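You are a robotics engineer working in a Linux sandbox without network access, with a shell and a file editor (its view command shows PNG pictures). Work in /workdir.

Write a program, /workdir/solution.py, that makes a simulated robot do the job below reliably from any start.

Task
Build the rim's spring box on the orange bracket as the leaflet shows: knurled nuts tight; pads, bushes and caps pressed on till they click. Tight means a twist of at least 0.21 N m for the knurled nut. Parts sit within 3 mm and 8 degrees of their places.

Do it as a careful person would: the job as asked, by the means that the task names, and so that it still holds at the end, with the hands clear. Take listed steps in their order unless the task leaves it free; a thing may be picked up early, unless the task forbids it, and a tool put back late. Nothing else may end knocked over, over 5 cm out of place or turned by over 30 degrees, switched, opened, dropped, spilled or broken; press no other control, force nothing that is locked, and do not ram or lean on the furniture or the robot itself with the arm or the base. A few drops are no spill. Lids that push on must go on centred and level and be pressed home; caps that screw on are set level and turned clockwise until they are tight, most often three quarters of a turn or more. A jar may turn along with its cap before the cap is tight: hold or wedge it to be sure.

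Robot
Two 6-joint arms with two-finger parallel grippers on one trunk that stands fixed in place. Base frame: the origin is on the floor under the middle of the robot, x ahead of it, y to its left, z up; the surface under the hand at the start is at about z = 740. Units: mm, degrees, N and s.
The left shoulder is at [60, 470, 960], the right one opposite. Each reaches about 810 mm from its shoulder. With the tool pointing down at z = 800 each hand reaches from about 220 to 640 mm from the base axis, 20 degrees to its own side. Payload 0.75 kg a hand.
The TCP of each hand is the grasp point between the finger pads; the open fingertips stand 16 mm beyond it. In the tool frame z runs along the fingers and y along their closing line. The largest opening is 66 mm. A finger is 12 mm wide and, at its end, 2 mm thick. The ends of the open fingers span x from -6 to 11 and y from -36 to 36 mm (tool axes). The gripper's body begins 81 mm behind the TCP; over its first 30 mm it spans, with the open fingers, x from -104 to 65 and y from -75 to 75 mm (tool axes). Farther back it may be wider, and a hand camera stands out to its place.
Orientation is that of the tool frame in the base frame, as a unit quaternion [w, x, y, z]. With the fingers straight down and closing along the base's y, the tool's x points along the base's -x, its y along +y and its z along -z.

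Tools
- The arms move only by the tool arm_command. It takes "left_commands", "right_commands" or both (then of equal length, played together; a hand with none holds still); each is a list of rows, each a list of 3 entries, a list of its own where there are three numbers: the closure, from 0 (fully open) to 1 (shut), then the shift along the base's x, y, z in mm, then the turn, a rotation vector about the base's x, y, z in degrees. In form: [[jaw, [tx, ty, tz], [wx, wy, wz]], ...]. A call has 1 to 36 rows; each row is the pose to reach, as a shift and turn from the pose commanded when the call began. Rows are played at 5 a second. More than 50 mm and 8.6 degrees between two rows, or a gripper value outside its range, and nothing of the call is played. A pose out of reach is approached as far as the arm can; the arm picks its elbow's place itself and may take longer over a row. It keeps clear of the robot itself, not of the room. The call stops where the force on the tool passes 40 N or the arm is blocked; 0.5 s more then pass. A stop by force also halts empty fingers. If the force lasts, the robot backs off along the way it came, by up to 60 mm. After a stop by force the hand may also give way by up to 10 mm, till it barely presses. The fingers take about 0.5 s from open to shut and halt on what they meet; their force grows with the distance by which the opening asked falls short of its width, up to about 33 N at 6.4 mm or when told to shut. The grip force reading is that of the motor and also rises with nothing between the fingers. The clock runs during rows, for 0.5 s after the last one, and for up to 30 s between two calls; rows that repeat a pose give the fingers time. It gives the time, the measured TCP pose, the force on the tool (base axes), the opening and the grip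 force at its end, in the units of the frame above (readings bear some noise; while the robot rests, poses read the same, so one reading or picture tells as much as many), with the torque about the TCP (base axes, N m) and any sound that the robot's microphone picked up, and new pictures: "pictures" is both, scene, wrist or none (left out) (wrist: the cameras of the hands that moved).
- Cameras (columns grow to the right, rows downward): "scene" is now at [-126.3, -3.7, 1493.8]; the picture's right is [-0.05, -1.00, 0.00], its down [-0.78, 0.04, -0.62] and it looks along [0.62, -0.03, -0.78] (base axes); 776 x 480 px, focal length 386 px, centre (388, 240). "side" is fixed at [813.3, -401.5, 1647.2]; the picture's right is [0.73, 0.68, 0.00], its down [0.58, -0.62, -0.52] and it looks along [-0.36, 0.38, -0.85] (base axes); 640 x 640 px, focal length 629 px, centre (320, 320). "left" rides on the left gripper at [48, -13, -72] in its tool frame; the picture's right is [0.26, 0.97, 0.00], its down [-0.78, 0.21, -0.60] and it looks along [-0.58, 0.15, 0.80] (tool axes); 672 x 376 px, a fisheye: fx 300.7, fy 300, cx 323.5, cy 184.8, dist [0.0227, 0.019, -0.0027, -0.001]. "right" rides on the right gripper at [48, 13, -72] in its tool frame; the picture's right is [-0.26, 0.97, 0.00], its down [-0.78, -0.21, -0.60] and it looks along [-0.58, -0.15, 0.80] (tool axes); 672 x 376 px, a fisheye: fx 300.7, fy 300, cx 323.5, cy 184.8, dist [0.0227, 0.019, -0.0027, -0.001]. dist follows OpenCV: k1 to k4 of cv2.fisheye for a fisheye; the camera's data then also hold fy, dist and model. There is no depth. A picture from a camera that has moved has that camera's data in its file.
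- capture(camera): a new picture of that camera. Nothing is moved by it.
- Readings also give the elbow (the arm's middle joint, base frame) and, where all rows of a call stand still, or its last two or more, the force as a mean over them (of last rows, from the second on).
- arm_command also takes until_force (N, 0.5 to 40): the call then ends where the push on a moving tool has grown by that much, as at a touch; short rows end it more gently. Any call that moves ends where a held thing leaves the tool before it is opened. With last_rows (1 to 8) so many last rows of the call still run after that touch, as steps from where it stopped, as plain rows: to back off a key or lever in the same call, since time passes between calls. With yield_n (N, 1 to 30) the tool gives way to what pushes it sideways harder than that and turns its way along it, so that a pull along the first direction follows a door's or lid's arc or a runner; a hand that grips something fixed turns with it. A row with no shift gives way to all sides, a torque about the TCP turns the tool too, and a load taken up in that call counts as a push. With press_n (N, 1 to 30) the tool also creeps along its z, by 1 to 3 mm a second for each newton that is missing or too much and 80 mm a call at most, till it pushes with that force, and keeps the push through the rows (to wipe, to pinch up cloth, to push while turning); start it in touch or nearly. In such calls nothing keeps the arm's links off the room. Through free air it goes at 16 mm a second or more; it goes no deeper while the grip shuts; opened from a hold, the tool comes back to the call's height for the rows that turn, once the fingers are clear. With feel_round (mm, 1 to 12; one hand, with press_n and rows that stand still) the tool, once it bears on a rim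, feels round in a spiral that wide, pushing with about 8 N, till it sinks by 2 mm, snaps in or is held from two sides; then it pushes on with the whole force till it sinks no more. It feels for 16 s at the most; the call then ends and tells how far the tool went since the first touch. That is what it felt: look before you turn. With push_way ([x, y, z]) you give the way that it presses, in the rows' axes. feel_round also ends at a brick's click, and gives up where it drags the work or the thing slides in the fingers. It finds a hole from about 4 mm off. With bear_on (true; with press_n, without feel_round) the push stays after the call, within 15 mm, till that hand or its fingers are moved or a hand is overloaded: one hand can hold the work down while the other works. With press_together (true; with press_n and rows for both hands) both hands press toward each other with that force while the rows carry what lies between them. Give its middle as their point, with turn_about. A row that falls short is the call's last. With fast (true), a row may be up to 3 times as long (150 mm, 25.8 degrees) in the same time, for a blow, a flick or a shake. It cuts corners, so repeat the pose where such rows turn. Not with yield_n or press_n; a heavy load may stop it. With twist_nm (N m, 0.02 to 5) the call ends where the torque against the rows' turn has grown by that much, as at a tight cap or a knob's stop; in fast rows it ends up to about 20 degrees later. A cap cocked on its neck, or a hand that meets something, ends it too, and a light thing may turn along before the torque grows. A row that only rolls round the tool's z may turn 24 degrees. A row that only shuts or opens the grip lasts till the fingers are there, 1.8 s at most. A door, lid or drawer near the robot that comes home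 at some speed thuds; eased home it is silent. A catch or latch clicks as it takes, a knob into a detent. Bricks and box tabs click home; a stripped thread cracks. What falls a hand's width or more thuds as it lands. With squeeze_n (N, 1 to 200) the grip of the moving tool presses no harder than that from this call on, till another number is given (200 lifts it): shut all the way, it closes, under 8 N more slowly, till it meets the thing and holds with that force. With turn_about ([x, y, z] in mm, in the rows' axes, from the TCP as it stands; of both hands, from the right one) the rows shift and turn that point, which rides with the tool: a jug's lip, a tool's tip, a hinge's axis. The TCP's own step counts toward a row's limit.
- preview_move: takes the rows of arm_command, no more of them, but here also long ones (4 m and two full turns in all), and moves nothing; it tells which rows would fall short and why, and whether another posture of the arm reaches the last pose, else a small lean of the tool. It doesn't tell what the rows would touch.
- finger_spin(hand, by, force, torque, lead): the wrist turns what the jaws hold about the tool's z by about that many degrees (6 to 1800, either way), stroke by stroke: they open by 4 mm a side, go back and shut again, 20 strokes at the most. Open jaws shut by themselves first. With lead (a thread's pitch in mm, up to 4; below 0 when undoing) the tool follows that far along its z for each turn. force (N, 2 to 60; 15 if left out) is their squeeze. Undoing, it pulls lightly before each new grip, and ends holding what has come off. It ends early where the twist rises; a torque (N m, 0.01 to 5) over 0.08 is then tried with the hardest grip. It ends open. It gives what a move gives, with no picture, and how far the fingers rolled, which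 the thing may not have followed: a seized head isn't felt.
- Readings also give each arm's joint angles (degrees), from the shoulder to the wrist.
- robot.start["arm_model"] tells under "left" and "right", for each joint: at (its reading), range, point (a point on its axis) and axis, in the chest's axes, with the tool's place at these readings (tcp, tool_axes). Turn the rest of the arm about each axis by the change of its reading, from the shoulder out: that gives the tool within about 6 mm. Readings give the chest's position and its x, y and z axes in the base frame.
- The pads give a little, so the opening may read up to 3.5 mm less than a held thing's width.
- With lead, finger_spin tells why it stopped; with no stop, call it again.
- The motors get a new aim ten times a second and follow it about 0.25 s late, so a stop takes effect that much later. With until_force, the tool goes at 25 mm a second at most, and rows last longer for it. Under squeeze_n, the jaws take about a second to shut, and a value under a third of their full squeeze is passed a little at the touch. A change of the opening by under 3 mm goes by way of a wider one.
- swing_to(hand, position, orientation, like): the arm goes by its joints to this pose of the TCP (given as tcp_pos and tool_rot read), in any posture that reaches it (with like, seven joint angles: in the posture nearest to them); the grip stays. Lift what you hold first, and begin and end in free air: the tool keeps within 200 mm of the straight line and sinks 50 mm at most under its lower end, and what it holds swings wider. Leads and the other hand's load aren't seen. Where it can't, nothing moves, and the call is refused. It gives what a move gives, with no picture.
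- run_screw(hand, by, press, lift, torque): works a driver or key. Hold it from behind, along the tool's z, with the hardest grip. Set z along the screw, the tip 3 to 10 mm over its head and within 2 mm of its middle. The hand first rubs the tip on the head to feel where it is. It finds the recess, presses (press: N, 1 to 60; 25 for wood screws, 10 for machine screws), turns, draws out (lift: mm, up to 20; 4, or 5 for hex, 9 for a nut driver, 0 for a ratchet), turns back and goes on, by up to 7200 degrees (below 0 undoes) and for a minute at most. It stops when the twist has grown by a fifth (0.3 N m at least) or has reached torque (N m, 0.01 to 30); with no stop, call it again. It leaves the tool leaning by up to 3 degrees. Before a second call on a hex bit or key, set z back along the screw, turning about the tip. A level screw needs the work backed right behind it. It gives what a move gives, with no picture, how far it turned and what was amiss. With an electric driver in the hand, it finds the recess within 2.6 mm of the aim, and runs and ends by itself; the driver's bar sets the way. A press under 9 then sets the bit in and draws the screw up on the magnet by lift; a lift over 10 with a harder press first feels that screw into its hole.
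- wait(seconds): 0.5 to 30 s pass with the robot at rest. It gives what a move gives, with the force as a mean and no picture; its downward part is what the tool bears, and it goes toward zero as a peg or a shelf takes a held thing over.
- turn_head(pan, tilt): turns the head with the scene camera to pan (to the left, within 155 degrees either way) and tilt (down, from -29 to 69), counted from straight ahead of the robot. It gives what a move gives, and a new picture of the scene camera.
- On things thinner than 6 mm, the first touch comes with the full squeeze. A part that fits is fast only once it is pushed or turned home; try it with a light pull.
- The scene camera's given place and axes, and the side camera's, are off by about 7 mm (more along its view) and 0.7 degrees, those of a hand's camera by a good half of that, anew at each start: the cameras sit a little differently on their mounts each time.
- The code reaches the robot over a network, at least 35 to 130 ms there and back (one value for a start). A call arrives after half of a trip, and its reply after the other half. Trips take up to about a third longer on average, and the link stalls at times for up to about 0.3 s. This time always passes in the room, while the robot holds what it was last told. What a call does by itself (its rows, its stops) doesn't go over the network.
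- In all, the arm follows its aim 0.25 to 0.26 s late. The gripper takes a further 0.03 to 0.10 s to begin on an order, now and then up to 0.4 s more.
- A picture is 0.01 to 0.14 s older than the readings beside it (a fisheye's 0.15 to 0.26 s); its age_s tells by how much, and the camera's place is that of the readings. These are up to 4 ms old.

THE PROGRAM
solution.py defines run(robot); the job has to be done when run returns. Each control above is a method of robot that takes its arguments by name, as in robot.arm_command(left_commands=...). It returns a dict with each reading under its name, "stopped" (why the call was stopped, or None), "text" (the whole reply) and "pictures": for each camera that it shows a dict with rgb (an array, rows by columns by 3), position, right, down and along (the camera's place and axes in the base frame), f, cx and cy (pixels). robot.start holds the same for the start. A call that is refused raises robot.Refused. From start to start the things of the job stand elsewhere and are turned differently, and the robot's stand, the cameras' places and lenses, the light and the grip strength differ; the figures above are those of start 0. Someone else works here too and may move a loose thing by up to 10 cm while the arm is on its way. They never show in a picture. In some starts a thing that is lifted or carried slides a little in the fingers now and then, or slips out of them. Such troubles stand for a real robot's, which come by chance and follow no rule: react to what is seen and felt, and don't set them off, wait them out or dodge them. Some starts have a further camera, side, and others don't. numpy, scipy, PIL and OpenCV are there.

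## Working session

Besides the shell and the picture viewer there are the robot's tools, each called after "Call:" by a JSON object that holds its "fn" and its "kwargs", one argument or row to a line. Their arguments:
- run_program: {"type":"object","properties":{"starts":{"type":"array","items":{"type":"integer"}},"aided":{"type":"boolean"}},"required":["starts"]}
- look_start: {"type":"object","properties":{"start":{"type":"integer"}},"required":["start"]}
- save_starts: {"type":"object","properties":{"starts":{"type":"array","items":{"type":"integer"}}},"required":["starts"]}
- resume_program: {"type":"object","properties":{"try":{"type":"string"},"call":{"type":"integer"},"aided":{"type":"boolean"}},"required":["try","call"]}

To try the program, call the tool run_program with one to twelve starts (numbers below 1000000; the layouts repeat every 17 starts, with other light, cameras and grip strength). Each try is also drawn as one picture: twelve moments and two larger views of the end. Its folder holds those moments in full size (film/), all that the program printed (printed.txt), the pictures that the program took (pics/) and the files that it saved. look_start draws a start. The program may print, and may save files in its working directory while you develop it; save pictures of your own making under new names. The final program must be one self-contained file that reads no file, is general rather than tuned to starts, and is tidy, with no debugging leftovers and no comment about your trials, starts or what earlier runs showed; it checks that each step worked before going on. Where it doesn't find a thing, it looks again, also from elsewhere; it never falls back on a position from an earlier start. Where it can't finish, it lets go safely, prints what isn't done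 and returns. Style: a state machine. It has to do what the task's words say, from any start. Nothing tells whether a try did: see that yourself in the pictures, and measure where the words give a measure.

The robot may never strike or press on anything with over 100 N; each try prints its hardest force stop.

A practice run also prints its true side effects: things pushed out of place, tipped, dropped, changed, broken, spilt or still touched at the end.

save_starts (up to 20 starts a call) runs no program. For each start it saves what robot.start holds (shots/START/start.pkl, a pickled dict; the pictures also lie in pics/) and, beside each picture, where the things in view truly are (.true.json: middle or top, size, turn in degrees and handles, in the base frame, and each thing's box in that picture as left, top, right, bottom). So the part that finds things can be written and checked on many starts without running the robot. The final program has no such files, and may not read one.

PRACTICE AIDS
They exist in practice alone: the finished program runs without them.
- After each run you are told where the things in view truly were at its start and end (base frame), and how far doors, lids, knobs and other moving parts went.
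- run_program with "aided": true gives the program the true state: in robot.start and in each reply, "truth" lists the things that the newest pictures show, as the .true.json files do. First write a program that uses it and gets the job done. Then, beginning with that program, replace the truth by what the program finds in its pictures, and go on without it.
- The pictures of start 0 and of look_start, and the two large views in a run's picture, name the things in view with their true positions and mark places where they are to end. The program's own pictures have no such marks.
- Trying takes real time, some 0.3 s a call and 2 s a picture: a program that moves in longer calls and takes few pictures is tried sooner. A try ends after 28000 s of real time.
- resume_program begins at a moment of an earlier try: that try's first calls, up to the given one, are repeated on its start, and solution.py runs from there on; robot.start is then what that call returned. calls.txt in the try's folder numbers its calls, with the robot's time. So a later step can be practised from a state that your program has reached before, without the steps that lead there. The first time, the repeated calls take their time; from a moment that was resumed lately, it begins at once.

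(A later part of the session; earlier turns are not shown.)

```bash
cd /workdir; cat src/d_arm.py src/f_plans.py
```

```text
from c_kit import *  #dev

# ----------------------------------------------------------------------------
# Arms
# ----------------------------------------------------------------------------

FULL_STRETCH = 596.0
CARRY_Z = 925.0
PARKING = {'left': (350.0, 350.0, 1000.0), 'right': (400.0, -350.0, 1000.0)}
# For each joint: by how many degrees its command must lead before it moves, by how many it
# may go in a row, and how soft it is beside the others.
DEAD_BAND = np.array([0.08, 0.95, 0.5, 0.2, 0.25, 0.1])
STRIDE = np.array([5.0, 5.0, 7.0, 9.0, 9.0, 9.0])
SOFTNESS = np.array([1.0, 1.0, 1.0, 3.0, 3.0, 3.0])
SHOULDER = np.array([0.0, 1.0, 0.0, 0.0, 0.0, 0.0])
WRIST = np.array([0.0, 0.0, 0.0, 1.0, 1.0, 1.0])
ROLL = np.array([0.0, 0.0, 0.0, 0.0, 0.0, 1.0])


class Trouble(Exception):
    """A step did not work out."""


class Link:
    """The robot, its latest readings and whether it has heard a click."""

    def __init__(self, robot):
        self.robot = robot
        self.latest = robot.start
        self.clicked = False
        LINK[0] = self; self.calls = 0  #dev

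    def call(self, control, **arguments):
        self.calls += 1  #dev
        try:
            reply = getattr(self.robot, control)(**arguments)
        except self.robot.Refused as refusal:
            raise Trouble(f'{control} was refused: {refusal}') from None
        if 'time' in reply:
            self.latest = reply
        if said(reply).strip() and control != 'capture': log('SAID', said(reply))  #dev
        self.clicked |= bool(re.search('snap|click', str(reply.get('heard'))))
        return reply


class Chain:
    """An arm's six joints, from the model that the robot gives."""

    def __init__(self, model, chest):
        self.used = np.linalg.norm(model['axis'], axis=1) > 0.5
        self.zero = np.array(model['at'])[self.used]
        self.points = np.array(model['point'])[self.used] + chest
        self.axes = unit(model['axis'])[self.used]
        axes = Rotation.from_matrix(np.transpose(model['tool_axes']))
        self.tool = frame(np.add(model['tcp'], chest), axes.as_matrix())

    def forward(self, angles, point=(0, 0, 0)):
        """The tool's pose, and how one of its points shifts and turns for a degree of each joint."""
        turns = Rotation.from_rotvec(self.axes * (angles - self.zero)[:, None], degrees=True).as_matrix()
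        T, pivots, axes = np.eye(4), [], []
        for pivot, axis, R in zip(self.points, self.axes, turns):
            pivots.append(carry(T, pivot))
            axes.append(T[:3, :3] @ axis)
            T = T @ frame(pivot - R @ pivot, R)
        T = T @ self.tool
        return T, np.c_[np.radians(np.cross(axes, carry(T, point) - pivots)), axes].T

    def pose(self, angles):
        return self.forward(angles)[0]

    def solve(self, goal, angles):
        """Joint angles, near those given, that put the tool at goal."""
        for _ in range(30):
            T, slopes = self.forward(angles)
            step = np.linalg.solve(slopes.T @ slopes + 0.01 * np.eye(6), slopes.T @ offset_of(goal, T))
            angles = angles + step * min(1, 15 / max(np.abs(step).max(), 1e-9))
            if np.abs(step).max() < 0.003:
                break
        return np.r_[angles[:5], wrap(angles[5])]


def raised(T, height=CARRY_Z):
    return shifted(T, max(height - T[2, 3], 0) * UP)


class Arm:
    """One arm, steered joint by joint in the frame of its own readings.

    Each joint's command leads its goal by the joint's dead band, in the way that it is to go,
    and by its sag, which is learnt from the moves through free air.
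    """

    def __init__(self, link, side):
        self.link, self.side = link, side
        self.chain = Chain(link.latest['arm_model'][side], link.latest['chest position'])
        self.command = self.angles
        self.sag = np.zeros(6)
        self.opening = FULL_OPENING

    def reading(self, name):
        return self.link.latest[f'{self.side}_{name}']

    @property
    def pose(self):
        w, x, y, z = self.reading('tool_rot')
        return frame(self.reading('tcp_pos'), Rotation.from_quat([x, y, z, w]).as_matrix())

    @property
    def angles(self):
        return self.chain.solve(self.pose, np.array(self.reading('joint angles'))[self.chain.used])

    @property
    def gap(self):
        return self.reading('finger_gap')

    @property
    def jaw(self):
        return float(np.clip(1 - self.opening / FULL_OPENING, 0, 1))

    def within_reach(self, T):
        """T, drawn in toward the shoulder if the arm is too short for it."""
        wrist = T[:3, 3] - HAND_LENGTH * T[:3, 2] - SHOULDERS[self.side]
        excess = length(wrist[:2]) - np.sqrt(max(FULL_STRETCH ** 2 - wrist[2] ** 2, 0))
        return shifted(T, -max(excess, 0) * unit(wrist * [1, 1, 0]))

    def play(self, commands, **options):
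        """Send a row for each set of joint commands, and more where they lie far apart."""
        rows, last = [], self.command
        for command in commands:
            step = offset_of(self.chain.pose(command), self.chain.pose(last))
            count = int(max(length(step[:3]) / 46, length(step[3:]) / 8.2, *np.abs(command - last) / STRIDE)) + 1
            rows += list(np.linspace(last, command, count + 1)[1:])
            last = command
        while rows:
            count = 36 if np.ptp([row[5] for row in rows]) < 120 else 20
            batch, rows, start = rows[:count], rows[count:], self.chain.pose(self.command)
            steps = [offset_of(self.chain.pose(row), start).tolist() for row in batch]
            sent = {f'{self.side}_commands': [[self.jaw, step[:3], step[3:]] for step in steps]}
            reply = self.link.call('arm_command', **sent, **options)
            stopped = reply['stopped'] or 'out of reach' in reply['text'] and 'out of reach'
            log('      play', len(batch), 'cmd', batch[-1], 'q', self.angles, 'sag', self.sag, round(stretch(self.side, self.pose)), self.reading('force'))  #dev
            self.command = self.angles if stopped else batch[-1]
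            if stopped:
                raise Trouble(f'the {self.side} arm was stopped: {stopped}')

    def drive(self, path, learn):
        """Lead the joints through a list of angles; learn is the share of the miss put down to sag."""
        start = last = self.angles
        lead, commands, moved = self.command - start, [], np.zeros(6, bool)
        for angles in path:
            moving = np.abs(angles - last) > 0.004
            lead = np.where(moving, self.sag + DEAD_BAND * np.sign(angles - last), lead)
            commands.append(angles + lead)
            last, moved = angles, moved | moving
        taken_up = self.command + 0.85 * (commands[0] - path[0] + start - self.command)
        self.play([taken_up, taken_up + 0.3 * (commands[0] - taken_up), *commands, commands[-1]])
        self.sag = self.sag + learn * moved * (last - self.angles)

    def move(self, *stops, pace=36.0, learn=1.0):
        """Go along straight lines through some poses, by at most pace mm a row."""
        last, path = self.pose, [self.angles]
        for stop in stops:
            step = offset_of(stop, last)
            count = int(max(length(step[:3]) / pace, length(step[3:]) / 7)) + 1
            for k in range(count):
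                path.append(self.chain.solve(self.within_reach(between(last, stop, (k + 1) / count)), path[-1]))
            last = stop
        self.drive(path[1:], learn)

    def travel(self, goal):
        """Go up, over everything on the table, and come down on a pose."""
        first, last = self.within_reach(raised(self.pose)), self.within_reach(raised(goal))
        halfway = self.chain.pose((self.angles + self.chain.solve(last, self.angles)) / 2)
        self.move(first, frame((first[:3, 3] + last[:3, 3]) / 2, halfway[:3, :3]), last, goal)

    def park(self):
        spot = frame(PARKING[self.side], pointing(0))
        if length(self.pose[:3, 3] - spot[:3, 3]) > 25:
            self.travel(spot)

    def trim(self, goal, point, way):
        """Correct the miss of a point of the tool across a way, with the wrist alone.

        The wrist swings back and comes again, since a small step would not break it loose.
        """
        angles = self.angles
        miss = np.r_[carry(goal, point) - carry(self.pose, point), offset_of(goal, self.pose)[3:]]
        weights = block_diag(np.eye(3) - np.outer(way, way), 0.4 * np.eye(3))
        slopes = self.chain.forward(angles, point)[1] * WRIST
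        target = angles + np.linalg.lstsq(weights @ slopes, weights @ miss, rcond=None)[0]
        command = target + self.sag + DEAD_BAND * WRIST
        self.play([command - 1.2 * WRIST, command, command])
        self.sag = self.sag + 0.5 * WRIST * (target - self.angles)

    def settle(self, goal, within, short, point=TIP, way=UP):
        """Bring a point of the tool to its goal, within so many mm across a way and short along it."""
        for attempt in range(9):
            miss = carry(self.pose, point) - carry(goal, point)
            across, along = length(np.cross(miss, way)), abs(miss @ way)
            tilt = length(offset_of(goal, self.pose)[3:])
            log('    settle', miss, round(across, 1), round(miss @ way, 1), 'tilt', round(tilt, 1))  #dev
            ease = 1 + 0.07 * attempt
            if miss @ way > short + 2 and self.reading('force') @ way > 11:
                raise Trouble(f'the {self.side} hand has come down on something')
            if across > 6 or along > short * ease or tilt > 2.2 * ease:
                self.move(*[shifted(goal, 12 * way)] * bool(miss @ way < 10), goal, pace=5, learn=0.7)
            elif across > within * ease:
                self.trim(goal, point, way)
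            else:
                return

    def arc(self, point):
        """The way that a point of the tool rises when the shoulder alone moves."""
        slope = self.chain.forward(self.angles, point)[1][:3] @ SHOULDER
        return unit(slope) * np.sign(slope[2])

    def dip(self, depth, point):
        """Lower a point of the tool by the shoulder alone, the surest way to go a few mm."""
        angles = self.angles
        change = -depth * SHOULDER / (self.chain.forward(angles, point)[1][2] @ SHOULDER)
        rest = angles + self.sag + DEAD_BAND * np.sign(change)
        self.play([rest + change * share for share in (-0.2, 0.33, 0.67, 1, 1)])

    def push(self, way, amount, point=TIP):
        """Push harder along a way, by so many mm of the arm's give; gives the force that way."""
        slopes = way @ self.chain.forward(self.angles, point)[1][:3]
        change = amount * SOFTNESS * slopes / (SOFTNESS * slopes @ slopes)
        self.play([self.command + change * share for share in (0.33, 0.67, 1, 1)])
        return -way @ self.reading('force')

    def feel_round(self, way, force):
        """Push along a way and feel round in a spiral till the load sinks into its seat."""
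        rows = {f'{self.side}_commands': [[1.0, [0, 0, 0], [0, 0, 0]]] * 3}
        self.link.call('arm_command', **rows, press_n=force, feel_round=4.5, push_way=way.tolist())
        self.command = self.angles

    def roll(self, angle, pace=21.0, **options):
        """Turn the last joint alone to an angle, by pace degrees a row; gives why it stopped, if it did."""
        while abs(angle - self.command[5]) > 0.01:
            turn = float(np.clip(angle - self.command[5], -min(160, 30 * pace), min(160, 30 * pace)))
            axis = self.chain.forward(self.command)[1][3:] @ ROLL
            shares = [*np.linspace(0, 1, int(abs(turn) / pace) + 2)[1:], 1]
            rows = [[self.jaw, [0, 0, 0], (axis * turn * share).tolist()] for share in shares]
            stopped = self.link.call('arm_command', **{f'{self.side}_commands': rows}, **options)['stopped']
            log('      roll', round(turn), 'q', self.angles, self.reading('torque'), self.reading('force'), self.gap)  #dev
            self.command = self.angles if stopped else self.command + turn * ROLL
            if stopped:
                return stopped
        return None

    def true_up(self):
        """Learn the true axis of the commanded pose, so that a roll leaves the other joints at rest.

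        The wrist's joints show how the tool sways in a half turn. This needs free air.
        """
        back = self.command[5]
        for end in (90, -90, 90):
            self.roll(-end)
            angles, first = self.angles, self.chain.pose(self.command)
            self.roll(end)
            sway, second = (self.angles - angles)[3:5], self.chain.pose(self.command)
            slopes = np.linalg.inv(self.chain.forward(self.command)[1])[3:5, 3:] @ (second - first)[:3, :2]
            tilt = np.linalg.solve(slopes, sway)
            command = self.chain.solve(second @ frame(R=rot(*tilt)), self.command)
            self.sag, self.command = self.sag + command - self.command, command
            log('true up', sway, tilt.round(2).tolist(), self.sag)  #dev
            if length(sway) < 0.4:
                break
        self.roll(back)

    def relax(self):
        """Stay where the arm is, without pushing on anything."""
        self.play(list(np.linspace(self.command, self.angles + self.sag, 4)[1:]))

    def jaws(self, opening, rows=3, **options):
        self.opening = opening
        self.play([self.command] * rows, **options)


class Hand(Arm):
    """An arm with its camera, what it holds, and what it knows of where things are."""

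    def __init__(self, link, side):
        super().__init__(link, side)
        data = link.latest['pictures'][side]
        self.gains = grey_gains(data['rgb'])
        self.told_mount = inv(Picture(data, self.gains).told) @ self.pose
        self.mount = self.told_mount
        self.skew = np.eye(3)
        self.offset = np.zeros(3)
        self.bearings = {}
        self.load = None

    def photograph(self):
        return Picture(self.link.call('capture', camera=self.side)['pictures'][self.side], self.gains)

    def fingers_in_view(self):
        return placed(fingers(self.gap), self.mount)

    def in_view(self):
        """The fingers and what they hold, in the camera's frame."""
        held = placed(self.load.kind.solids, self.mount @ self.load.pose) if self.load else []
        return self.fingers_in_view() + held

    def calibrate(self):
        """Find how the camera really sits, from the outline of the open fingers."""
        picture = self.photograph()
        shape = fingers(FULL_OPENING)
        moves = [frame((x, y, z)) for x in range(-12, 13, 2) for y in range(-10, 11, 2) for z in range(-14, 15, 2)]
        guess, _ = best_guess(picture, shape[:2], self.told_mount, moves, placed(shape[2:], self.told_mount))
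        fit = Fit(picture, shape[:2], guess, (5, 5, 5, 0.35, 0.35, 0.35), placed(shape[2:], guess),
                  reaches=(8, 6, 4, 3), step=1.0)
        self.mount = fit.pose
        log(self.side, 'mount', untwist(inv(self.told_mount) @ fit.pose), round(fit.share, 2), keep('cal', picture, [(shape, fit.pose)]))  #dev
        return fit.share > 0.75


class Bearing:
    """How one hand's readings relate to a site: where it stands, and how the tool is skewed there."""

    def __init__(self, place, skew):
        self.place, self.skew, self.known = place, skew, False

    def local(self, read):
        return inv(self.place) @ frame(read[:3, 3], self.skew @ read[:3, :3])

    def read(self, local):
        T = self.place @ local
        return frame(T[:3, 3], self.skew.T @ T[:3, :3])

    def learn(self, read, local):
        """Take in that the tool is at local while it reads as read."""
        whole = local[:3, :3] @ read[:3, :3].T
        turn = heading(self.skew) - heading(whole)
        trusted = not self.known and abs(wrap(turn - heading(self.place))) < 6
        level = rot(z=heading(self.place) if trusted else turn)
        self.known = True
        self.skew = level @ whole
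        self.place = frame(read[:3, 3] - level @ local[:3, 3], level)
from e_world import *  #dev

# ----------------------------------------------------------------------------
# Planning
# ----------------------------------------------------------------------------

EASY_STRETCH = 585.0
LIFTING_RADIUS = 520.0


def footprint(slab, step=12.0):
    """Points round the edge of a base plate."""
    return np.vstack([a + np.outer(np.linspace(0, 1, 2 + int(length(b - a) / step)), b - a)
                      for a, b, _, _ in slab.edges if a[2] == b[2] > 0])


def plates(world, but):
    """The base plates of all sites but one."""
    return [solid for site, place in world.places.items() if site not in (but, 'table')
            for solid in placed(world.solids(site)[:1], place)]


def slide_path(world, goal):
    """Places of the bracket from where it stands to goal (x, y, heading), keeping off the trays."""
    start = world.places['bracket']
    first = np.array([start[0, 3], start[1, 3], heading(start)])
    others = plates(world, 'bracket')
    edge = footprint(SITE_SHAPES['bracket'][0]) * [1, 1, 0.5]
    changes = np.array([(0, y, a) for y in range(-39, 40, 3) for a in range(-21, 22, 3)], float)
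    effort = ((changes[:, None] - changes) ** 2).sum(2) * 0.05
    count = max(2, int(abs(goal[0] - first[0]) / 15))
    straight = [first + (np.asarray(goal) - first) * (k + 1) / count for k in range(count)]
    middle = len(changes) // 2
    cost, choices = np.where(np.arange(len(changes)) == middle, 0, np.inf), []
    for spot in straight:
        points = np.array([carry(standing(*(spot + change)), edge) for change in changes])
        total = cost + effort
        choices.append(total.argmin(1))
        cost = total.min(1) + np.maximum(25 - clearance(others, points), 0) ** 2 * 0.1
    index, path = middle, []
    for spot, choice in zip(straight[::-1], choices[::-1]):
        path.insert(0, standing(*(spot + changes[index])))
        index = choice[index]
    return path


def tow_path(world):
    """Places of the rocker on its way round the trays to where the left arm can lift it."""
    start = world.places['rocker']
    others = plates(world, 'rocker')
    edge = footprint(KINDS['rocker'].solids[0]) * [1, 1, 0.5]
    options = []
    for angle in range(80, 181, 10):
        for count in range(12):
            path = [shifted(start, rot(z=angle)[:, 0] * 30 * k) for k in range(count + 1)]
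            inward = (SHOULDERS['left'] - carry(path[-1], FIN)) * [1, 1, 0]
            rest = max(length(inward) - LIFTING_RADIUS, 0)
            path += [shifted(path[-1], unit(inward) * d) for d in np.linspace(0, rest, int(rest / 30) + 2)[1:]]
            room = clearance(others, np.array([carry(place, edge) for place in path[1:]])).min()
            options.append((30 * count + rest + 40 * max(18 - room, 0), path[1:]))
    return min(options, key=lambda option: option[0])[1]


def standing(x, y, turn):
    return frame((x, y, TABLE_Z), rot(z=turn))


def strain(hand, read):
    """Cost of a pose for the arm: infinite out of reach, least upright and in the middle of its range."""
    reach = stretch(hand.side, read)
    tilt = np.degrees(np.arccos(np.clip(-read[2, 2], -1, 1)))
    level = rot(*(unit(np.cross(read[:3, 2], -UP)) * tilt)) @ read[:3, :3]
    roll = abs(wrap(heading(level) + 180 - outward(hand.side, read[:3, 3])))
    if reach > FULL_STRETCH - 3 or roll > 140 or tilt > 62:
        return np.inf
    return (max(reach - 560, 0) / 10) ** 2 + roll * 0.03 + tilt * 0.25


def crowding(world, site, part, hand, tools):
    """Cost of each of some tool poses for how near the gripper comes to other things."""
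    body = np.vstack([gripper_points(hand.side, part.kind.width + more) for more in (0, 12)])
    at_tips = body[:, 2] > TIP[2] - 8
    points = np.array([carry(tool, body) for tool in tools])
    near = [solid for solid in world.around(site, part) if clearance([solid], tools[0][None, :3, 3]) < 170]
    room = clearance(near, points[:, ~at_tips])
    for solid in near:
        underfoot = corners_of([solid])[:, 2].max() < carry(tools[0], TIP)[2] + 1
        room = np.minimum(room, clearance([solid], points[:, at_tips]) + 9 * underfoot)
    return np.maximum(9 - room, 0) * 3 + np.maximum(2 - room, 0) * 30


def best_approach(world, hand, site, part, seat, hold, rise=0.0):
    """The best turn about its own axis for a part that is to be at seat in some hold; and its cost."""
    bearing = world.bearing(hand, site)
    seats = [seat @ frame(R=rot(z=turn)) for turn in part.kind.turns]
    costs = np.array([max(strain(hand, bearing.read(s @ hold)),
                          strain(hand, bearing.read(shifted(s @ frame(rise * UP) @ hold, 10 * UP)))) for s in seats])
    reached = np.flatnonzero(np.isfinite(costs))
    if len(reached):
        costs[reached] += crowding(world, site, part, hand, [seats[k] @ hold for k in reached])
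    return seats[np.argmin(costs)], costs.min()


def choose_hold(world, hand, part, holds, seat=None, rise=0.0):
    """The hold that suits both where a part lies and its seat, the part's pose turned to suit that, and the cost."""
    options = []
    for hold, penalty in holds:
        turned, cost = best_approach(world, hand, part.site, part, part.pose, hold)
        cost += penalty
        if seat is not None and part.kind.turns[0]:
            cost += best_approach(world, hand, 'bracket', part, seat, hold, rise)[1]
        options.append((cost, hold, turned))
        if len(options) > 2 and options[-3][0] < min(options[-2][0], cost, 15):
            break
    cost, hold, turned = min(options, key=lambda option: option[0])
    log('hold', part.name, 'tool', rotvec((turned @ hold)[:3, :3] @ pointing(0).T), [round(o[0]) if o[0] < 1e4 else None for o in options])  #dev
    return hold, turned, cost
```

```bash
cd /workdir; cat src/g_job.py
```

```text
from f_plans import *  #dev


class Missing(Trouble):
    """A part is not where it was thought to be."""


def squared(pose):
    """A part's pose in the tool's frame, once the fingers have turned it square to their faces."""
    nearest = pose[:3, np.argmax(np.abs(pose[1, :3]))]
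    if abs(pose[1, 2]) < 0.7 and abs(nearest[1]) < 0.999:
        return pose
    turn = Rotation.align_vectors([[0, np.sign(nearest[1]), 0]], [nearest])[0].as_matrix()
    return frame(TIP - turn @ TIP, turn) @ pose


class Job:
    def __init__(self, robot):
        self.link = Link(robot)
        self.hands = {side: Hand(self.link, side) for side in SHOULDERS}
        self.world = World(self.link)

    def look(self, hand, site, doubt=3.0):
        picture = hand.photograph()
        seen = self.world.sight(hand, site, picture, doubt)
        if seen is None:
            raise Trouble(f'the {site} is not where it was')
        return picture, seen

    def survey(self):
        for hand in self.hands.values():
            hand.park()
        return self.world.survey(self.world.head_picture())

    def drag(self, goal):
        world = self.world
        place = world.places['bracket']
        options = []
        for side, way in (('left', 1), ('right', -1)):
            for lean in range(0, 50, 3):
                grip = tool_at((-50, 52 * way, 27), pointing(0, lean))
                if stretch(side, place @ grip) < EASY_STRETCH:
                    options.append((lean, side, way, grip))
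                    break
        lean, side, way, grip = min(options, key=lambda option: option[0])
        hand = self.hands[side]
        log('drag', side, lean)  #dev
        hand.bearings.pop('bracket', None)
        bearing = world.bearing(hand, 'bracket')
        hand.opening = 36
        hand.travel(bearing.read(shifted(grip, (-20, 0, 85))))
        self.look(hand, 'bracket', 30)
        hand.move(bearing.read(shifted(grip, (0, 0, 38))))
        self.look(hand, 'bracket')
        hand.move(bearing.read(grip), pace=8)
        hand.settle(bearing.read(grip), 2.0, 2.0)
        hand.jaws(0, squeeze_n=200)
        log('gap', hand.gap)  #dev
        self.look(hand, 'bracket')
        hand.offset = bearing.place[:3, 3] - place[:3, 3]
        log('offset', hand.offset)  #dev
        body = gripper_points(side, 36)
        path = [p for p in slide_path(world, goal) if clearance(ROOM[1:], carry(p @ grip, body)) > 14]
        held, sag = inv(bearing.place) @ hand.pose, hand.sag
        for want in path + path[-1:]:
            want = shifted(want, hand.offset)
            now = hand.pose @ inv(held)
            level = frame(now[:3, 3] * [1, 1, 0] + bearing.place[2, 3] * UP, rot(z=heading(now)))
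            hand.move(want @ inv(bearing.place) @ level @ held, pace=8, learn=0.5)
            now = hand.pose @ inv(held)
            bearing.place = frame(now[:3, 3], rot(z=heading(now)))
            self.look(hand, 'bracket', 8)
            log('lag', want[:2, 3], offset_of(want, bearing.place), 'sag', hand.sag - sag)  #dev
        hand.sag = sag
        hand.relax()
        hand.jaws(36)
        hand.move(shifted(hand.pose, 30 * UP), pace=10)
        hand.park()

    def get_bearing(self, hand, site, point):
        """Have a first look at a site from well above, if this hand has not seen it yet."""
        bearing = self.world.bearing(hand, site)
        if not bearing.known and site != 'table':
            target = carry(bearing.place, point)
            views = [tool_at(target, pointing(outward(hand.side, target), lean), (-5, 0, 115)) for lean in range(0, 46, 5)]
            hand.travel(next((v for v in views if stretch(hand.side, v) < EASY_STRETCH), views[-1]))
            self.look(hand, site, 30)
        return bearing

    def rehearse(self, hand, tool):
        """Look at the bracket with the open hand from a pose in which a load will hide much of it."""
        bearing = self.get_bearing(hand, 'bracket', HINGE)
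        hand.opening = FULL_OPENING
        hand.travel(bearing.read(tool))
        self.look(hand, 'bracket', 8)

    def locate(self, hand, part, hold, first):
        """Look at a part from the hand that is about to take it, and correct its place."""
        picture, seen = self.look(hand, part.site, 8 if first else 3)
        if part.site == part.name:
            return
        pivot = inv(part.pose) @ frame(carry(part.pose @ hold, TIP))
        hiders = hand.in_view() + placed(self.world.solids(part.site, part), seen)
        turn = 2.0 if abs(part.pose[2, 2]) < 0.5 else 0.0
        doubt, slack = (6, 6, 0, 0, 0, 0), (4, 4, 0.3, turn / 2, turn / 2, turn)
        if part.site == 'table':
            slack = (20, 20, 2, turn / 4, turn / 4, 4 * turn)
            doubt = (27, 27, 0, 0, 0, 3 * turn) if first else doubt
        found, fit = find_part(picture, part, pivot, seen @ part.pose, hiders, doubt, slack)
        if fit.share < 0.4:
            raise Missing(f'the {part.name} is not where it was')
        part.pose = inv(seen) @ found

    def pick(self, hand, part, hold, width=None):
        """Take a part in a hold, and measure how it sits in the fingers."""
        world, site, width = self.world, part.site, width or part.kind.width
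        hand.opening = width + 22
        bearing = self.get_bearing(hand, site, carry(part.pose @ hold, TIP))
        hand.travel(bearing.read(part.pose @ hold @ frame(-42 * UP)))
        self.locate(hand, part, hold, True)
        hand.move(bearing.read(part.pose @ hold @ frame(-24 * UP)), pace=6)
        self.locate(hand, part, hold, False)
        hand.move(bearing.read(part.pose @ hold), pace=6, learn=0.7)
        hand.settle(bearing.read(part.pose @ hold), 1.2, 1.4)
        hand.jaws(0, rows=5, squeeze_n=30)
        log('gap', hand.gap, hand.reading('gripper_force'))  #dev
        if not -4 < hand.gap - width < 3 or hand.gap < 2:
            raise Missing(f'the {part.name} was missed')
        lying, part.site, hand.load = part.pose, hand.side, part

        def take_over(tool):
            off = carry(inv(tool) @ lying @ hold, TIP) - TIP
            part.pose = frame(off * [1, 0, 1]) @ squared(inv(hold))
            log('  off', off)  #dev

        take_over(bearing.local(hand.pose))
        if site != part.name:
            picture = hand.photograph()
            if (site, part.name) != ('rack', 'pin') and world.sight(hand, site, picture) is not None:
                take_over(bearing.local(hand.pose))
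            self.weigh_up(hand, picture, 0.5)

    def tow(self, hand):
        """Slide the held rocker toward the shoulder, which cannot lift it at a long reach."""
        bearing, sag = hand.bearings['rocker'], hand.sag
        offset = bearing.place @ inv(self.world.places['rocker'])
        for place in tow_path(self.world):
            bearing.place = offset @ place
            tools = [bearing.read(hold) for hold, _ in FIN_HOLDS]
            want = next((T for T in tools if stretch(hand.side, T) < EASY_STRETCH), tools[-1])
            hand.move(want, pace=8, learn=0.3)
            hand.sag = np.clip(hand.sag, sag - 0.8, sag + 0.8)
            log('tow', place[:2, 3], offset_of(want, hand.pose), hand.sag - sag, hand.reading('force'))  #dev
        hand.load.pose = inv(FIN_HOLDS[0][0])
        for _ in range(2):
            hand.move(shifted(want, 40 * UP), pace=8)
        self.weigh_up(hand, hand.photograph(), 4.0)

    def weigh_up(self, hand, picture, slip):
        """Measure how the part sits in the fingers; slip is how far it may have slid in them."""
        part = hand.load
        if hand.gap < part.kind.width - 4 or hand.gap < 2:
            raise Trouble(f'the {part.name} has left the fingers')
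        pivot = inv(part.pose) @ frame(TIP - [0, 0, 4])
        long = part.name in ('rocker', 'pin')
        swing = 2 * slip if part.name == 'rocker' else 0
        slack = (1 + slip, 0.2 + swing / 5, slip, 0.3 + swing, slip * (0.6 if part.name == 'pin' else 1), 0.3 + 0.5 * long)
        search = (3 + slip, 0, 1.5 + slip, swing, 2 * slip * long, 0)
        down = unit(hand.pose[2, :3] * [-1, 0, -1])
        slides = range(6, 31 if part.name in ('spring', 'rocker') else 7, 6)
        trials = [(0, (0,) * 6), (0, search)] + [(slid, search) for slid in slides if slip >= 2]
        best, pose = 0.35, part.pose
        for slid, doubt in trials:
            guess = hand.mount @ shifted(part.pose, slid * down)
            found, fit = find_part(picture, part, pivot, guess, hand.fingers_in_view(), doubt, slack)
            if fit.share > best + 0.1 * bool(slid):
                best, pose = fit.share + 0.08, inv(hand.mount) @ found
            if best > 0.8:
                break
        log('  in hand', part.name, untwist(pose @ inv(part.pose)), round(best - 0.08, 2))  #dev
        part.pose = pose

    def tool_for(self, hand, seat, rise=0.0):
        """The tool's reading that has the held part so far along its axis from a seat."""
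        return self.world.bearing(hand, 'bracket').read(seat @ frame(rise * UP) @ inv(hand.load.pose))

    def off_seat(self, hand, seat):
        """Where the held part is in its seat's frame, by the readings."""
        return inv(seat) @ self.world.bearing(hand, 'bracket').local(hand.pose) @ hand.load.pose

    def axis(self, hand, seat):
        return self.world.bearing(hand, 'bracket').place[:3, :3] @ seat[:3, 2]

    def view(self, hand, doubt=3.0, slip=0.3):
        hidden = hand.load.name == 'rocker'
        self.weigh_up(hand, hand.photograph() if hidden else self.look(hand, 'bracket', doubt)[0], slip)

    def look_round_load(self, hand, seat, rise):
        """Find the bracket from both sides, for a load that hides it from straight above."""
        bearing, seen = self.world.bearing(hand, 'bracket'), []
        for go, aside in ((hand.travel, (75, 45, 0)), (hand.move, (-80, 5, 0))):
            go(self.tool_for(hand, frame(aside) @ seat, rise + 25))
            self.weigh_up(hand, self.look(hand, 'bracket', 8 if bearing.known else 30)[0], 2.0)
            seen.append((bearing.place, frame(R=bearing.skew)))
            log('bearing', bearing.place[:3, 3], heading(bearing.place), rotvec(bearing.skew))  #dev
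        bearing.place, skew = (between(first, second, 0.5) for first, second in zip(*seen))
        bearing.skew = skew[:3, :3]
        hand.move(self.tool_for(hand, seat, rise + 25))

    def carry_to(self, hand, seat, rise):
        """Bring the held part near the start of its way to the seat; gives the seat, turned to suit the hand."""
        world, part = self.world, hand.load
        seat, cost = best_approach(world, hand, 'bracket', part, seat, inv(part.pose), rise)
        log('place', rotvec((seat @ inv(part.pose))[:3, :3] @ pointing(0).T), round(cost))  #dev
        known = world.bearing(hand, 'bracket').known
        if part.name == 'rocker':
            self.look_round_load(hand, seat, rise)
        else:
            hand.travel(shifted(self.tool_for(hand, seat, rise + 12 * np.sign(rise)), (15 if known else 30) * UP))
            self.view(hand, 8 if known else 30, 2.0)
        return seat

    def line_up(self, hand, seat, rise, nose=0.0):
        """Set the held part's nose just before the entry, on the line along which it will be fed."""
        for gap, within in ((10, 2.0), (7, 0.6), (7, 0.7), (7, 0.9)):
            point = carry(hand.load.pose, nose * UP)
            way = hand.arc(point) if seat[2, 2] > 0.9 else self.axis(hand, seat) * np.sign(rise)
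            hand.settle(shifted(self.tool_for(hand, seat, rise), gap * way), within, 0.45 * gap, point, way)
            self.view(hand)
            point = carry(hand.load.pose, nose * UP)
            miss = carry(hand.pose, point) - carry(self.tool_for(hand, seat, rise), point)
            log('line up', round(length(np.cross(miss, way)), 1), round(miss @ way, 1), rotvec(self.off_seat(hand, seat)[:3, :3]))  #dev
            if length(np.cross(miss, way)) < min(within + 0.2, 0.8) or (within > 0.8 > gap / 10):
                return

    def feed(self, hand, seat, rise):
        """Move the held part along its axis to so far from the seat; gives where it got to."""
        hand.move(self.tool_for(hand, seat, rise), pace=5, learn=0)
        off = self.off_seat(hand, seat)
        log('feed', round(rise, 1), off[:3, 3], rotvec(off[:3, :3]), hand.reading('force'))  #dev
        return off[2, 3]

    def push(self, hand, seat, rise, amount):
        force = hand.push(-np.sign(rise) * self.axis(hand, seat), amount, hand.load.pose[:3, 3])
        off = self.off_seat(hand, seat)
        log('push', amount, round(force, 1), off[:3, 3], rotvec(off[:3, :3]), hand.reading('force'))  #dev
        return force

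    def engage(self, hand, seat, rise, nose=0.0):
        """Get the held part past the entry of its seat."""
        out = np.sign(rise)

        def entered():
            return (rise - self.off_seat(hand, seat)[2, 3]) * out > 2.5 or self.link.clicked

        for _ in range(4):
            self.line_up(hand, seat, rise, nose)
            if seat[2, 2] > 0.9:
                hand.dip(self.off_seat(hand, seat)[2, 3] - rise + 4, hand.load.pose[:3, 3])
                log('dip', self.off_seat(hand, seat)[:3, 3], hand.reading('force'))  #dev
            else:
                self.feed(hand, seat, rise - 4.5 * out)
            if not entered():
                self.push(hand, seat, rise, 5)
            if not entered():
                self.view(hand); log('MISSED at', self.off_seat(hand, seat)[:3, 3])  #dev
                hand.feel_round(-out * self.axis(hand, seat), 6)
                log('felt', self.off_seat(hand, seat)[:3, 3])  #dev
                self.view(hand, 8, 1.0)
            if entered():
                return
            hand.relax()
            self.feed(hand, seat, rise + 14 * out)
        raise Trouble(f'the {hand.load.name} does not go on')

    def slide(self, hand, seat, end):
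        """Lead the engaged part on to so far from the seat; gives how far short it stays."""
        at = self.off_seat(hand, seat)[2, 3]
        way = np.sign(end - at)
        for stop in np.linspace(at, end, int(abs(end - at) / 22) + 2)[1:]:
            at = self.feed(hand, seat, stop)
            if (stop - at) * way > 7:
                break
        return (end - at) * way

    def let_go(self, hand, seat, site='bracket', width=0):
        part = hand.load
        hand.relax()
        hand.jaws((width or part.kind.width) + 9, squeeze_n=200)
        part.site, part.pose, hand.load = site, seat, None

    def lay_down(self, hand, spot):
        """Put the held part on the table, at a pose in the table's frame."""
        part = hand.load
        spot, _ = best_approach(self.world, hand, 'table', part, spot, inv(part.pose))
        tool = self.world.bearing(hand, 'table').read(spot @ inv(part.pose))
        hand.travel(shifted(tool, 35 * UP))
        self.weigh_up(hand, hand.photograph(), 2.0)
        hand.settle(shifted(tool, 10 * UP), 5, 3)
        hand.dip(hand.pose[2, 3] - tool[2, 3] + 5, TIP)
        log('laid', offset_of(hand.pose, tool), hand.reading('force'))  #dev
        self.let_go(hand, spot, 'table')
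        hand.move(hand.pose @ frame(-40 * UP), pace=8)

    def inspect(self, hand, part):
        """Look at a part that has been let go; gives how far along its axis it is from its pose, if it is seen."""
        hand.move(shifted(hand.pose, 40 * UP), pace=12)
        picture, seen = self.look(hand, 'bracket')
        hiders = hand.in_view() + placed(self.world.solids('bracket', part), seen)
        found, fit = find_part(picture, part, frame(), seen @ part.pose, hiders, (1.5, 1.5, 6, 0, 0, 0), (1, 1, 4, 2, 2, 1))
        log('INSPECT', part.name, untwist(inv(seen @ part.pose) @ found), round(fit.share, 2))  #dev
        return (inv(seen @ part.pose) @ found)[2, 3] if fit.share > 0.3 else None
```

```bash
cd /workdir; cat src/h_steps.py src/i_machine.py dev/hooks.py; cat S L
```

```text
from g_job import *  #dev

# ----------------------------------------------------------------------------
# The leaflet's steps
# ----------------------------------------------------------------------------

LEFT_SPOT = (295.0, 42.0, 0.0)
WORK_SPOT = (310.0, -5.0, 0.0)
PIN_SEAT = frame((HINGE[0], -64.5, 31.3), TO_LEFT)
TIGHT_NM = 0.33


class Step:
    """A part that is let down over a stud.

    seat is its place on the bracket, and rise how far along its axis from there it stands at the
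    entry; nose is how far from its origin it enters. The bracket is to stand at spot. Where the
    part hides the bracket, the open hand first has a look from the rehearsal pose.
    """

    spot, nose, rehearsal, width, leeway = WORK_SPOT, 0.0, None, None, 3.5

    def __init__(self, name, side, seat, rise=None):
        self.name, self.side, self.seat = name, side, seat
        self.entry = seat
        self.rise = STUD_TOP - seat[2, 3] if rise is None else rise
        self.holds = KINDS[name].holds

    def lift(self, job, hand):
        hand.move(shifted(hand.pose, 30 * UP), pace=6)

    def prepare(self, job, hand):
        """What has to be done before the part is fetched."""
        if self.rehearsal is not None:
            job.rehearse(hand, self.rehearsal)

    def fix(self, job, hand, seat):
        """Bring the part, which has entered, home, and let go of it."""
        job.slide(hand, seat, -2)
        job.let_go(hand, seat)


class RockerStep(Step):
    def lift(self, job, hand):
        job.tow(hand)


class WasherStep(Step):
    def fix(self, job, hand, seat):
        job.slide(hand, seat, 4)
        job.let_go(hand, seat)


class SnapStep(Step):
    """A part that is pressed on till it clicks."""

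    def __init__(self, name, side, seat, rise, spot):
        super().__init__(name, side, seat, rise)
        self.spot = spot

    def fix(self, job, hand, seat):
        if not job.link.clicked:
            job.slide(hand, seat, -2)
        for _ in range(9):
            if job.link.clicked or job.push(hand, seat, self.rise, 5) > 30:
                break
        if not job.link.clicked:
            raise Trouble(f'the {self.name} does not click')
        job.let_go(hand, seat)


class SpringStep(Step):
    def fix(self, job, hand, seat):
        """Lower the spring into its cup; where it stands on the cup's rim, feel round for the way in."""
        rim = 5.5
        for _ in range(3):
            job.slide(hand, seat, rim + 5)
            hand.dip(job.off_seat(hand, seat)[2, 3] + 1, hand.load.pose[:3, 3])
            job.view(hand, 4, 1.0)
            log('NEST dip', job.off_seat(hand, seat)[:3, 3], hand.reading('force'))  #dev
            if job.off_seat(hand, seat)[2, 3] > rim / 4:
                hand.feel_round(-job.axis(hand, seat), 5)
                job.view(hand, 6, 1.0)
                log('NEST felt', job.off_seat(hand, seat)[:3, 3], hand.reading('force'))  #dev
            if job.off_seat(hand, seat)[2, 3] < rim / 2:
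                return job.let_go(hand, seat)
            hand.relax()
        raise Trouble('the spring does not sink into its cup')


class KeeperStep(Step):
    leeway = 7.0

    def fix(self, job, hand, seat):
        """Set the keeper on the spring, then pinch both together, crosswise, so that it drops in."""
        job.slide(hand, seat, 4)
        job.let_go(hand, seat)
        bearing, hand.opening = job.world.bearing(hand, 'bracket'), 42
        for roll in (-90, 0):
            level = pointing(outward(hand.side, carry(bearing.place, seat[:3, 3])) - heading(bearing.place) + roll)
            tool = bearing.read(tool_at(seat[:3, 3] + 0.5 * UP, level))
            hand.move(shifted(tool, 12 * UP), tool, pace=6)
            hand.settle(tool, 1.5, 1.5)
            hand.jaws(0, rows=5, squeeze_n=30)
            log('pinch gap', hand.gap, bearing.local(hand.pose)[:3, 3])  #dev
            hand.jaws(42, squeeze_n=200)


class PinStep(Step):
    """The pin goes in by its shank as far as the fingers can follow, and the rest of the way by its head."""

    nose, rehearsal = 135.5, tool_at((-50, -135, 45), pointing(90, 10))

    def __init__(self):
        super().__init__('pin', 'right', PIN_SEAT, -52)
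        self.entry = frame((HINGE[0], -137.5, HINGE[2]), TO_LEFT)

    def fix(self, job, hand, seat):
        pin = hand.load
        job.slide(hand, seat, 0)
        job.view(hand, 4, 2)
        job.let_go(hand, seat @ frame(job.off_seat(hand, seat)[2, 3] * UP))
        hand.move(shifted(hand.pose, 40 * UP), pace=12)
        home = take_pin_by_head(job, pin)
        for stop in (-10, -1):
            job.slide(hand, home, stop)
            job.view(hand)
        log('pin at', untwist(job.off_seat(hand, home)))  #dev
        job.let_go(hand, home, width=18)


def take_pin_by_head(job, pin):
    """Gives the pin's seat, turned to suit that hold."""
    hand = job.hands['right']
    hold, pin.pose, _ = choose_hold(job.world, hand, pin, PIN_HEAD_HOLDS)
    job.pick(hand, pin, hold, width=18)
    return best_approach(job.world, hand, 'bracket', pin, PIN_SEAT, inv(pin.pose))[0]


class PinCapStep(Step):
    """The left hand presses the cap on while the right one backs the pin's head."""

    rehearsal, width = tool_at((-50, 90, 45), pointing(-90, 28)), 18

    def __init__(self):
        super().__init__('pin cap', 'left', frame((HINGE[0], 59.0, 31.0), TO_LEFT), 12)
        self.holds = CAP_SIDE_HOLDS

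    def prepare(self, job, hand):
        if job.hands['right'].load is None:
            self.home = take_pin_by_head(job, next(part for part in job.world.parts if part.name == 'pin'))
        super().prepare(job, hand)

    def fix(self, job, hand, seat):
        backing = job.hands['right']
        way = job.world.bearing(backing, 'bracket').place[:3, 1]
        for _ in range(12):
            force = 0 if job.link.clicked else job.push(hand, seat, self.rise, 3)
            if job.link.clicked or min(force, backing.push(way, 3)) > 25:
                break
        if not job.link.clicked:
            raise Trouble('the pin cap does not click')
        backing.relax()
        job.let_go(hand, seat)
        job.let_go(backing, self.home, width=18)
        backing.move(shifted(backing.pose, 40 * UP), pace=12)


class NutStep(Step):
    leeway = 5.0

    def prepare(self, job, hand):
        hand.move(hand.within_reach(raised(hand.pose)))
        hand.true_up()

    def grip(self, job, hand, angle, squeeze):
        """Roll the open hand to an angle, centre it on the stud and shut it on the nut."""
        job.look(hand, 'bracket', 8)
        hand.roll(angle)
        bearing = job.world.bearing(hand, 'bracket')
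        level = pointing(heading(bearing.local(hand.pose)) + 180)
        goal = bearing.read(tool_at(self.seat[:3, 3] + 4.5 * UP, level, TIP_ON_AXIS))
        hand.settle(goal, 1.1, 2.5, TIP_ON_AXIS)
        hand.jaws(0, rows=5, squeeze_n=squeeze)
        log('nut gap', hand.gap, carry(bearing.local(hand.pose), TIP_ON_AXIS))  #dev
        if hand.gap < 22:
            raise Missing('the nut is not on its stud')

    def tighten(self, job, hand):
        """Turn on by small steps till the twist is enough; gives whether it is."""
        self.grip(job, hand, -20, 200)
        torque = 0.0
        for _ in range(25):
            hand.roll(hand.command[5] + (2.5 if torque < 0.2 else 1.2))
            torque = -hand.pose[:3, 2] @ hand.reading('torque')
            log('TORQUE', round(torque, 2), round(hand.angles[5], 1))  #dev
            if torque >= TIGHT_NM:
                break
        hand.jaws(44)
        return torque >= TIGHT_NM

    def fix(self, job, hand, seat):
        """Start the nut on its thread, run it down stroke by stroke, and tighten it."""
        job.slide(hand, seat, 8)
        for _ in range(6):
            if job.push(hand, seat, self.rise, 4) > 6:
                break
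        hand.roll(150, 15, twist_nm=0.25)
        job.let_go(hand, seat @ frame(4 * UP), width=35)
        nut = next(part for part in job.world.parts if part.name == 'nut' and part.site == 'bracket' and not part.fitted)
        for _ in range(12):
            self.grip(job, hand, -150, 20)
            stopped = hand.roll(150, 15, twist_nm=0.25)
            hand.jaws(44, squeeze_n=200)
            nut.pose = seat @ frame(max(nut.pose[2, 3] - seat[2, 3] - 1, 0) * UP)
            if stopped and self.tighten(job, hand):
                nut.pose = seat
                return
            if stopped:
                self.prepare(job, hand)
        raise Trouble('the nut does not get tight')


def leaflet():
    def on(places, height):
        return [frame((x, y, height)) for x, y in places]

    return ([SnapStep('bush', 'left', seat, 4, LEFT_SPOT) for seat in on(CORNER_HOLES, 0)]
            + [SnapStep('pad', 'left', seat, 8, LEFT_SPOT) for seat in on(PEGS, 4)]
            + [RockerStep('rocker', 'left', frame(ROCKER_SEAT * UP)), PinStep(), PinCapStep()]
            + [Step('cup', 'left', seat) for seat in on(STUDS, 24.5)]
            + [SpringStep('spring', 'right', seat) for seat in on(STUDS, 28.5)]
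            + [KeeperStep('keeper', 'right', seat) for seat in on(STUDS, 68.5)]
            + [WasherStep('washer', 'right', seat) for seat in on(STUDS, 81.5)]
            + [NutStep('nut', 'right', seat) for seat in on(STUDS, 83.5)]
            + [SnapStep('thread cap', 'right', seat, 12, WORK_SPOT) for seat in on(STUDS, 96.0)])
from h_steps import *  #dev
import traceback  #dev

# ----------------------------------------------------------------------------
# The state machine
# ----------------------------------------------------------------------------

State = Enum('State', 'START SURVEY NEXT BRING FETCH FIT FIX CHECK RECOVER SEARCH FINISH DONE')


class Assembly:
    """Works through the leaflet. Each state is a method that gives the next state."""

    def __init__(self, robot):
        self.job = Job(robot)
        self.world = self.job.world
        self.steps = leaflet()
        self.part = self.seat = self.trouble = self.spot = None
        self.setbacks = 0
        self.undone = []

    @property
    def step(self):
        return self.steps[0]

    @property
    def hand(self):
        return self.job.hands[self.step.side]

    def run(self, state=State.START):
        while state is not State.DONE:
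            log('====', state.name, self.steps[0].name if self.steps else '')  #dev
            try:
                state = getattr(self, state.name.lower())()
            except Trouble as trouble:
                log('TROUBLE', trouble)  #dev
                self.trouble = trouble
                self.setbacks += 1
                state = State.DONE if state is State.FINISH else State.FINISH if self.setbacks > 4 else State.RECOVER
        for step in self.steps:
            print(f'Not done: {step.name}')

    def start(self):
        for hand in self.job.hands.values():
            hand.park()
        for hand in self.job.hands.values():
            hand.calibrate()
        return State.SURVEY

    def survey(self):
        missing = self.job.survey()
        if missing:
            raise Trouble(f'the {missing[0]} is not to be seen')
        return State.NEXT

    def next(self):
        ckpt(self, len(leaflet()) - len(self.steps))  #dev
        if not self.steps:
            return State.FINISH
        if self.spot != self.step.spot:
            place = self.world.places['bracket']
            if length(place[:2, 3] - self.step.spot[:2]) > 12 or abs(heading(place)) > 5:
                return State.BRING
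            self.spot = self.step.spot
        self.part = next(part for part in self.world.parts if part.name == self.step.name and not part.fitted)
        return State.FETCH

    def bring(self):
        self.job.drag(self.step.spot)
        for hand in self.job.hands.values():
            hand.bearings.pop('bracket', None)
        return State.SURVEY

    def fetch(self):
        job, step, part, hand = self.job, self.step, self.part, self.hand
        if part.site == 'rack' and part.name == 'pin cap':
            other = job.hands['right']
            hand.park()
            hold, part.pose, _ = choose_hold(self.world, other, part, CAP_END_HOLDS)
            job.pick(other, part, hold)
            other.move(shifted(other.pose, 20 * UP), pace=6)
            job.lay_down(other, inv(self.world.places['table']) @ self.world.places['bracket'] @ frame((135, -10, 9), rot(z=30) @ TO_LEFT))
        for other in job.hands.values():
            if other is not hand and other.load is None and step.name != 'pin cap':
                other.park()
        step.prepare(job, hand)
        job.get_bearing(hand, part.site, carry(part.pose @ step.holds[0][0], TIP))
        hold, part.pose, cost = choose_hold(self.world, hand, part, step.holds, step.entry, step.rise)
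        if cost > 200:
            raise Trouble(f'the {hand.side} hand cannot get at the {part.name}')
        job.pick(hand, part, hold, step.width)
        step.lift(job, hand)
        return State.FIT

    def fit(self):
        job, step, hand = self.job, self.step, self.hand
        job.link.clicked = False
        self.seat = job.carry_to(hand, step.entry, step.rise)
        job.engage(hand, self.seat, step.rise, step.nose)
        return State.FIX

    def fix(self):
        self.step.fix(self.job, self.hand, self.seat)
        return State.CHECK

    def check(self):
        off = self.job.inspect(self.hand, self.part)
        if off is None or abs(off) > self.step.leeway:
            log('CHECK DOUBTS', self.part.name, off)  #dev
        self.part.fitted = True
        self.steps.pop(0)
        self.setbacks = 0
        return State.NEXT

    def recover(self):
        for hand in self.job.hands.values():  #dev
            keep('trouble_' + hand.side, hand.photograph(), [], read=hand.pose, gap=hand.gap)  #dev
        ckpt(self, f'trouble{self.job.link.calls}')  #dev
        return State.FINISH

    def finish(self):
        for hand in self.job.hands.values():
            hand.relax()
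            hand.jaws(min(hand.gap + 12, FULL_OPENING), squeeze_n=200)
            hand.move(shifted(hand.pose, 40 * UP), pace=12)
            if self.steps and hand is self.hand:  #dev
                hand.opening = 66; hand.move(hand.within_reach(shifted(hand.pose, 50 * UP)))  #dev
                keep('after_' + hand.side, hand.photograph(), [], read=hand.pose, gap=hand.gap)  #dev
            hand.park()
        keep('end', self.world.head_picture(), [])  #dev
        return State.DONE


def run(robot):
    try:  #dev
        Assembly(robot).run()
    except Exception:  #dev
        log(traceback.format_exc())  #dev
"""dev-only logging"""
import pickle, numpy as np, time
np.set_printoptions(precision=1,suppress=True,linewidth=220)
N=[0]; LINK=[None]
def log(*a):
    t=LINK[0].latest['time'] if LINK[0] else 0
    with open('log.txt','a') as f: print(f'[{t:6.1f} #{LINK[0].calls if LINK[0] else 0}]',*a,file=f)
def keep(tag,picture,items,**more):
    N[0]+=1
    name=f'v{N[0]:03d}_{tag.replace(" ","_")}'
    pickle.dump(dict(data=picture.data,gains=picture.gains,items=items,**more),open(name+'.pkl','wb'))
    return name
def ckpt(m,tag):
    l=m.job.link; r,l.robot=l.robot,None; full=l.latest; l.latest={k:v for k,v in full.items() if k!='pictures'}
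    pickle.dump(m,open(f'ck_{tag}.pkl','wb')); l.robot,l.latest=r,full
    log('CKPT',tag,'call',l.calls)
def restore(robot,run,tag):
    import glob
    m=pickle.load(open(sorted(glob.glob(f"/workdir/runs/{run}*/ck_{tag}.pkl"),key=len)[0],'rb')); m.job.link.robot=robot; LINK[0]=m.job.link
    import c_kit
    for p in m.world.parts: p.kind=c_kit.KINDS[p.name]
    return m
def said(r):
    return ' | '.join(l for l in r['text'].split('\n') if not l.startswith(('left_','right_','chest','head ','time','left joints','right joints','stops so far')))
#!/bin/bash
# S run : one-line summary of each start
for d in $(ls -d /workdir/runs/$1*|sort -V); do echo "$(basename $d) steps=$(grep -E 'CKPT [0-9]+ ' $d/log.txt|tail -1|awk '{print $(NF-2)}') $(grep -E 'TROUBLE|Error|DOUBTS' $d/log.txt | sed 's/^\[ *\([0-9]*\)[.0-9]* #\([0-9]*\)\]/#\2/; s/TROUBLE //; s/; the commanded.*//; s/stopped: stopped in row//' | cut -c1-${W:-95} | head -${N:-6} | tr '\n' '|')"; done
#!/bin/bash
# L run [from-pattern] [grep -v pattern]
f=$(ls -d /workdir/runs/$1*|head -1)/log.txt
sed -n "/${2:-.}/,\$p" $f | sed 's/ spread \[[^]]*\]//; s/  */ /g; s/\[ /[/g; s/ \]/]/g; s/^\[[0-9.]* #\([0-9]*\)\]/\1/' | grep -Ev "${3:-NOTHING}|^ *File|^ *~|^ *\^" | cut -c1-${W:-150}
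```

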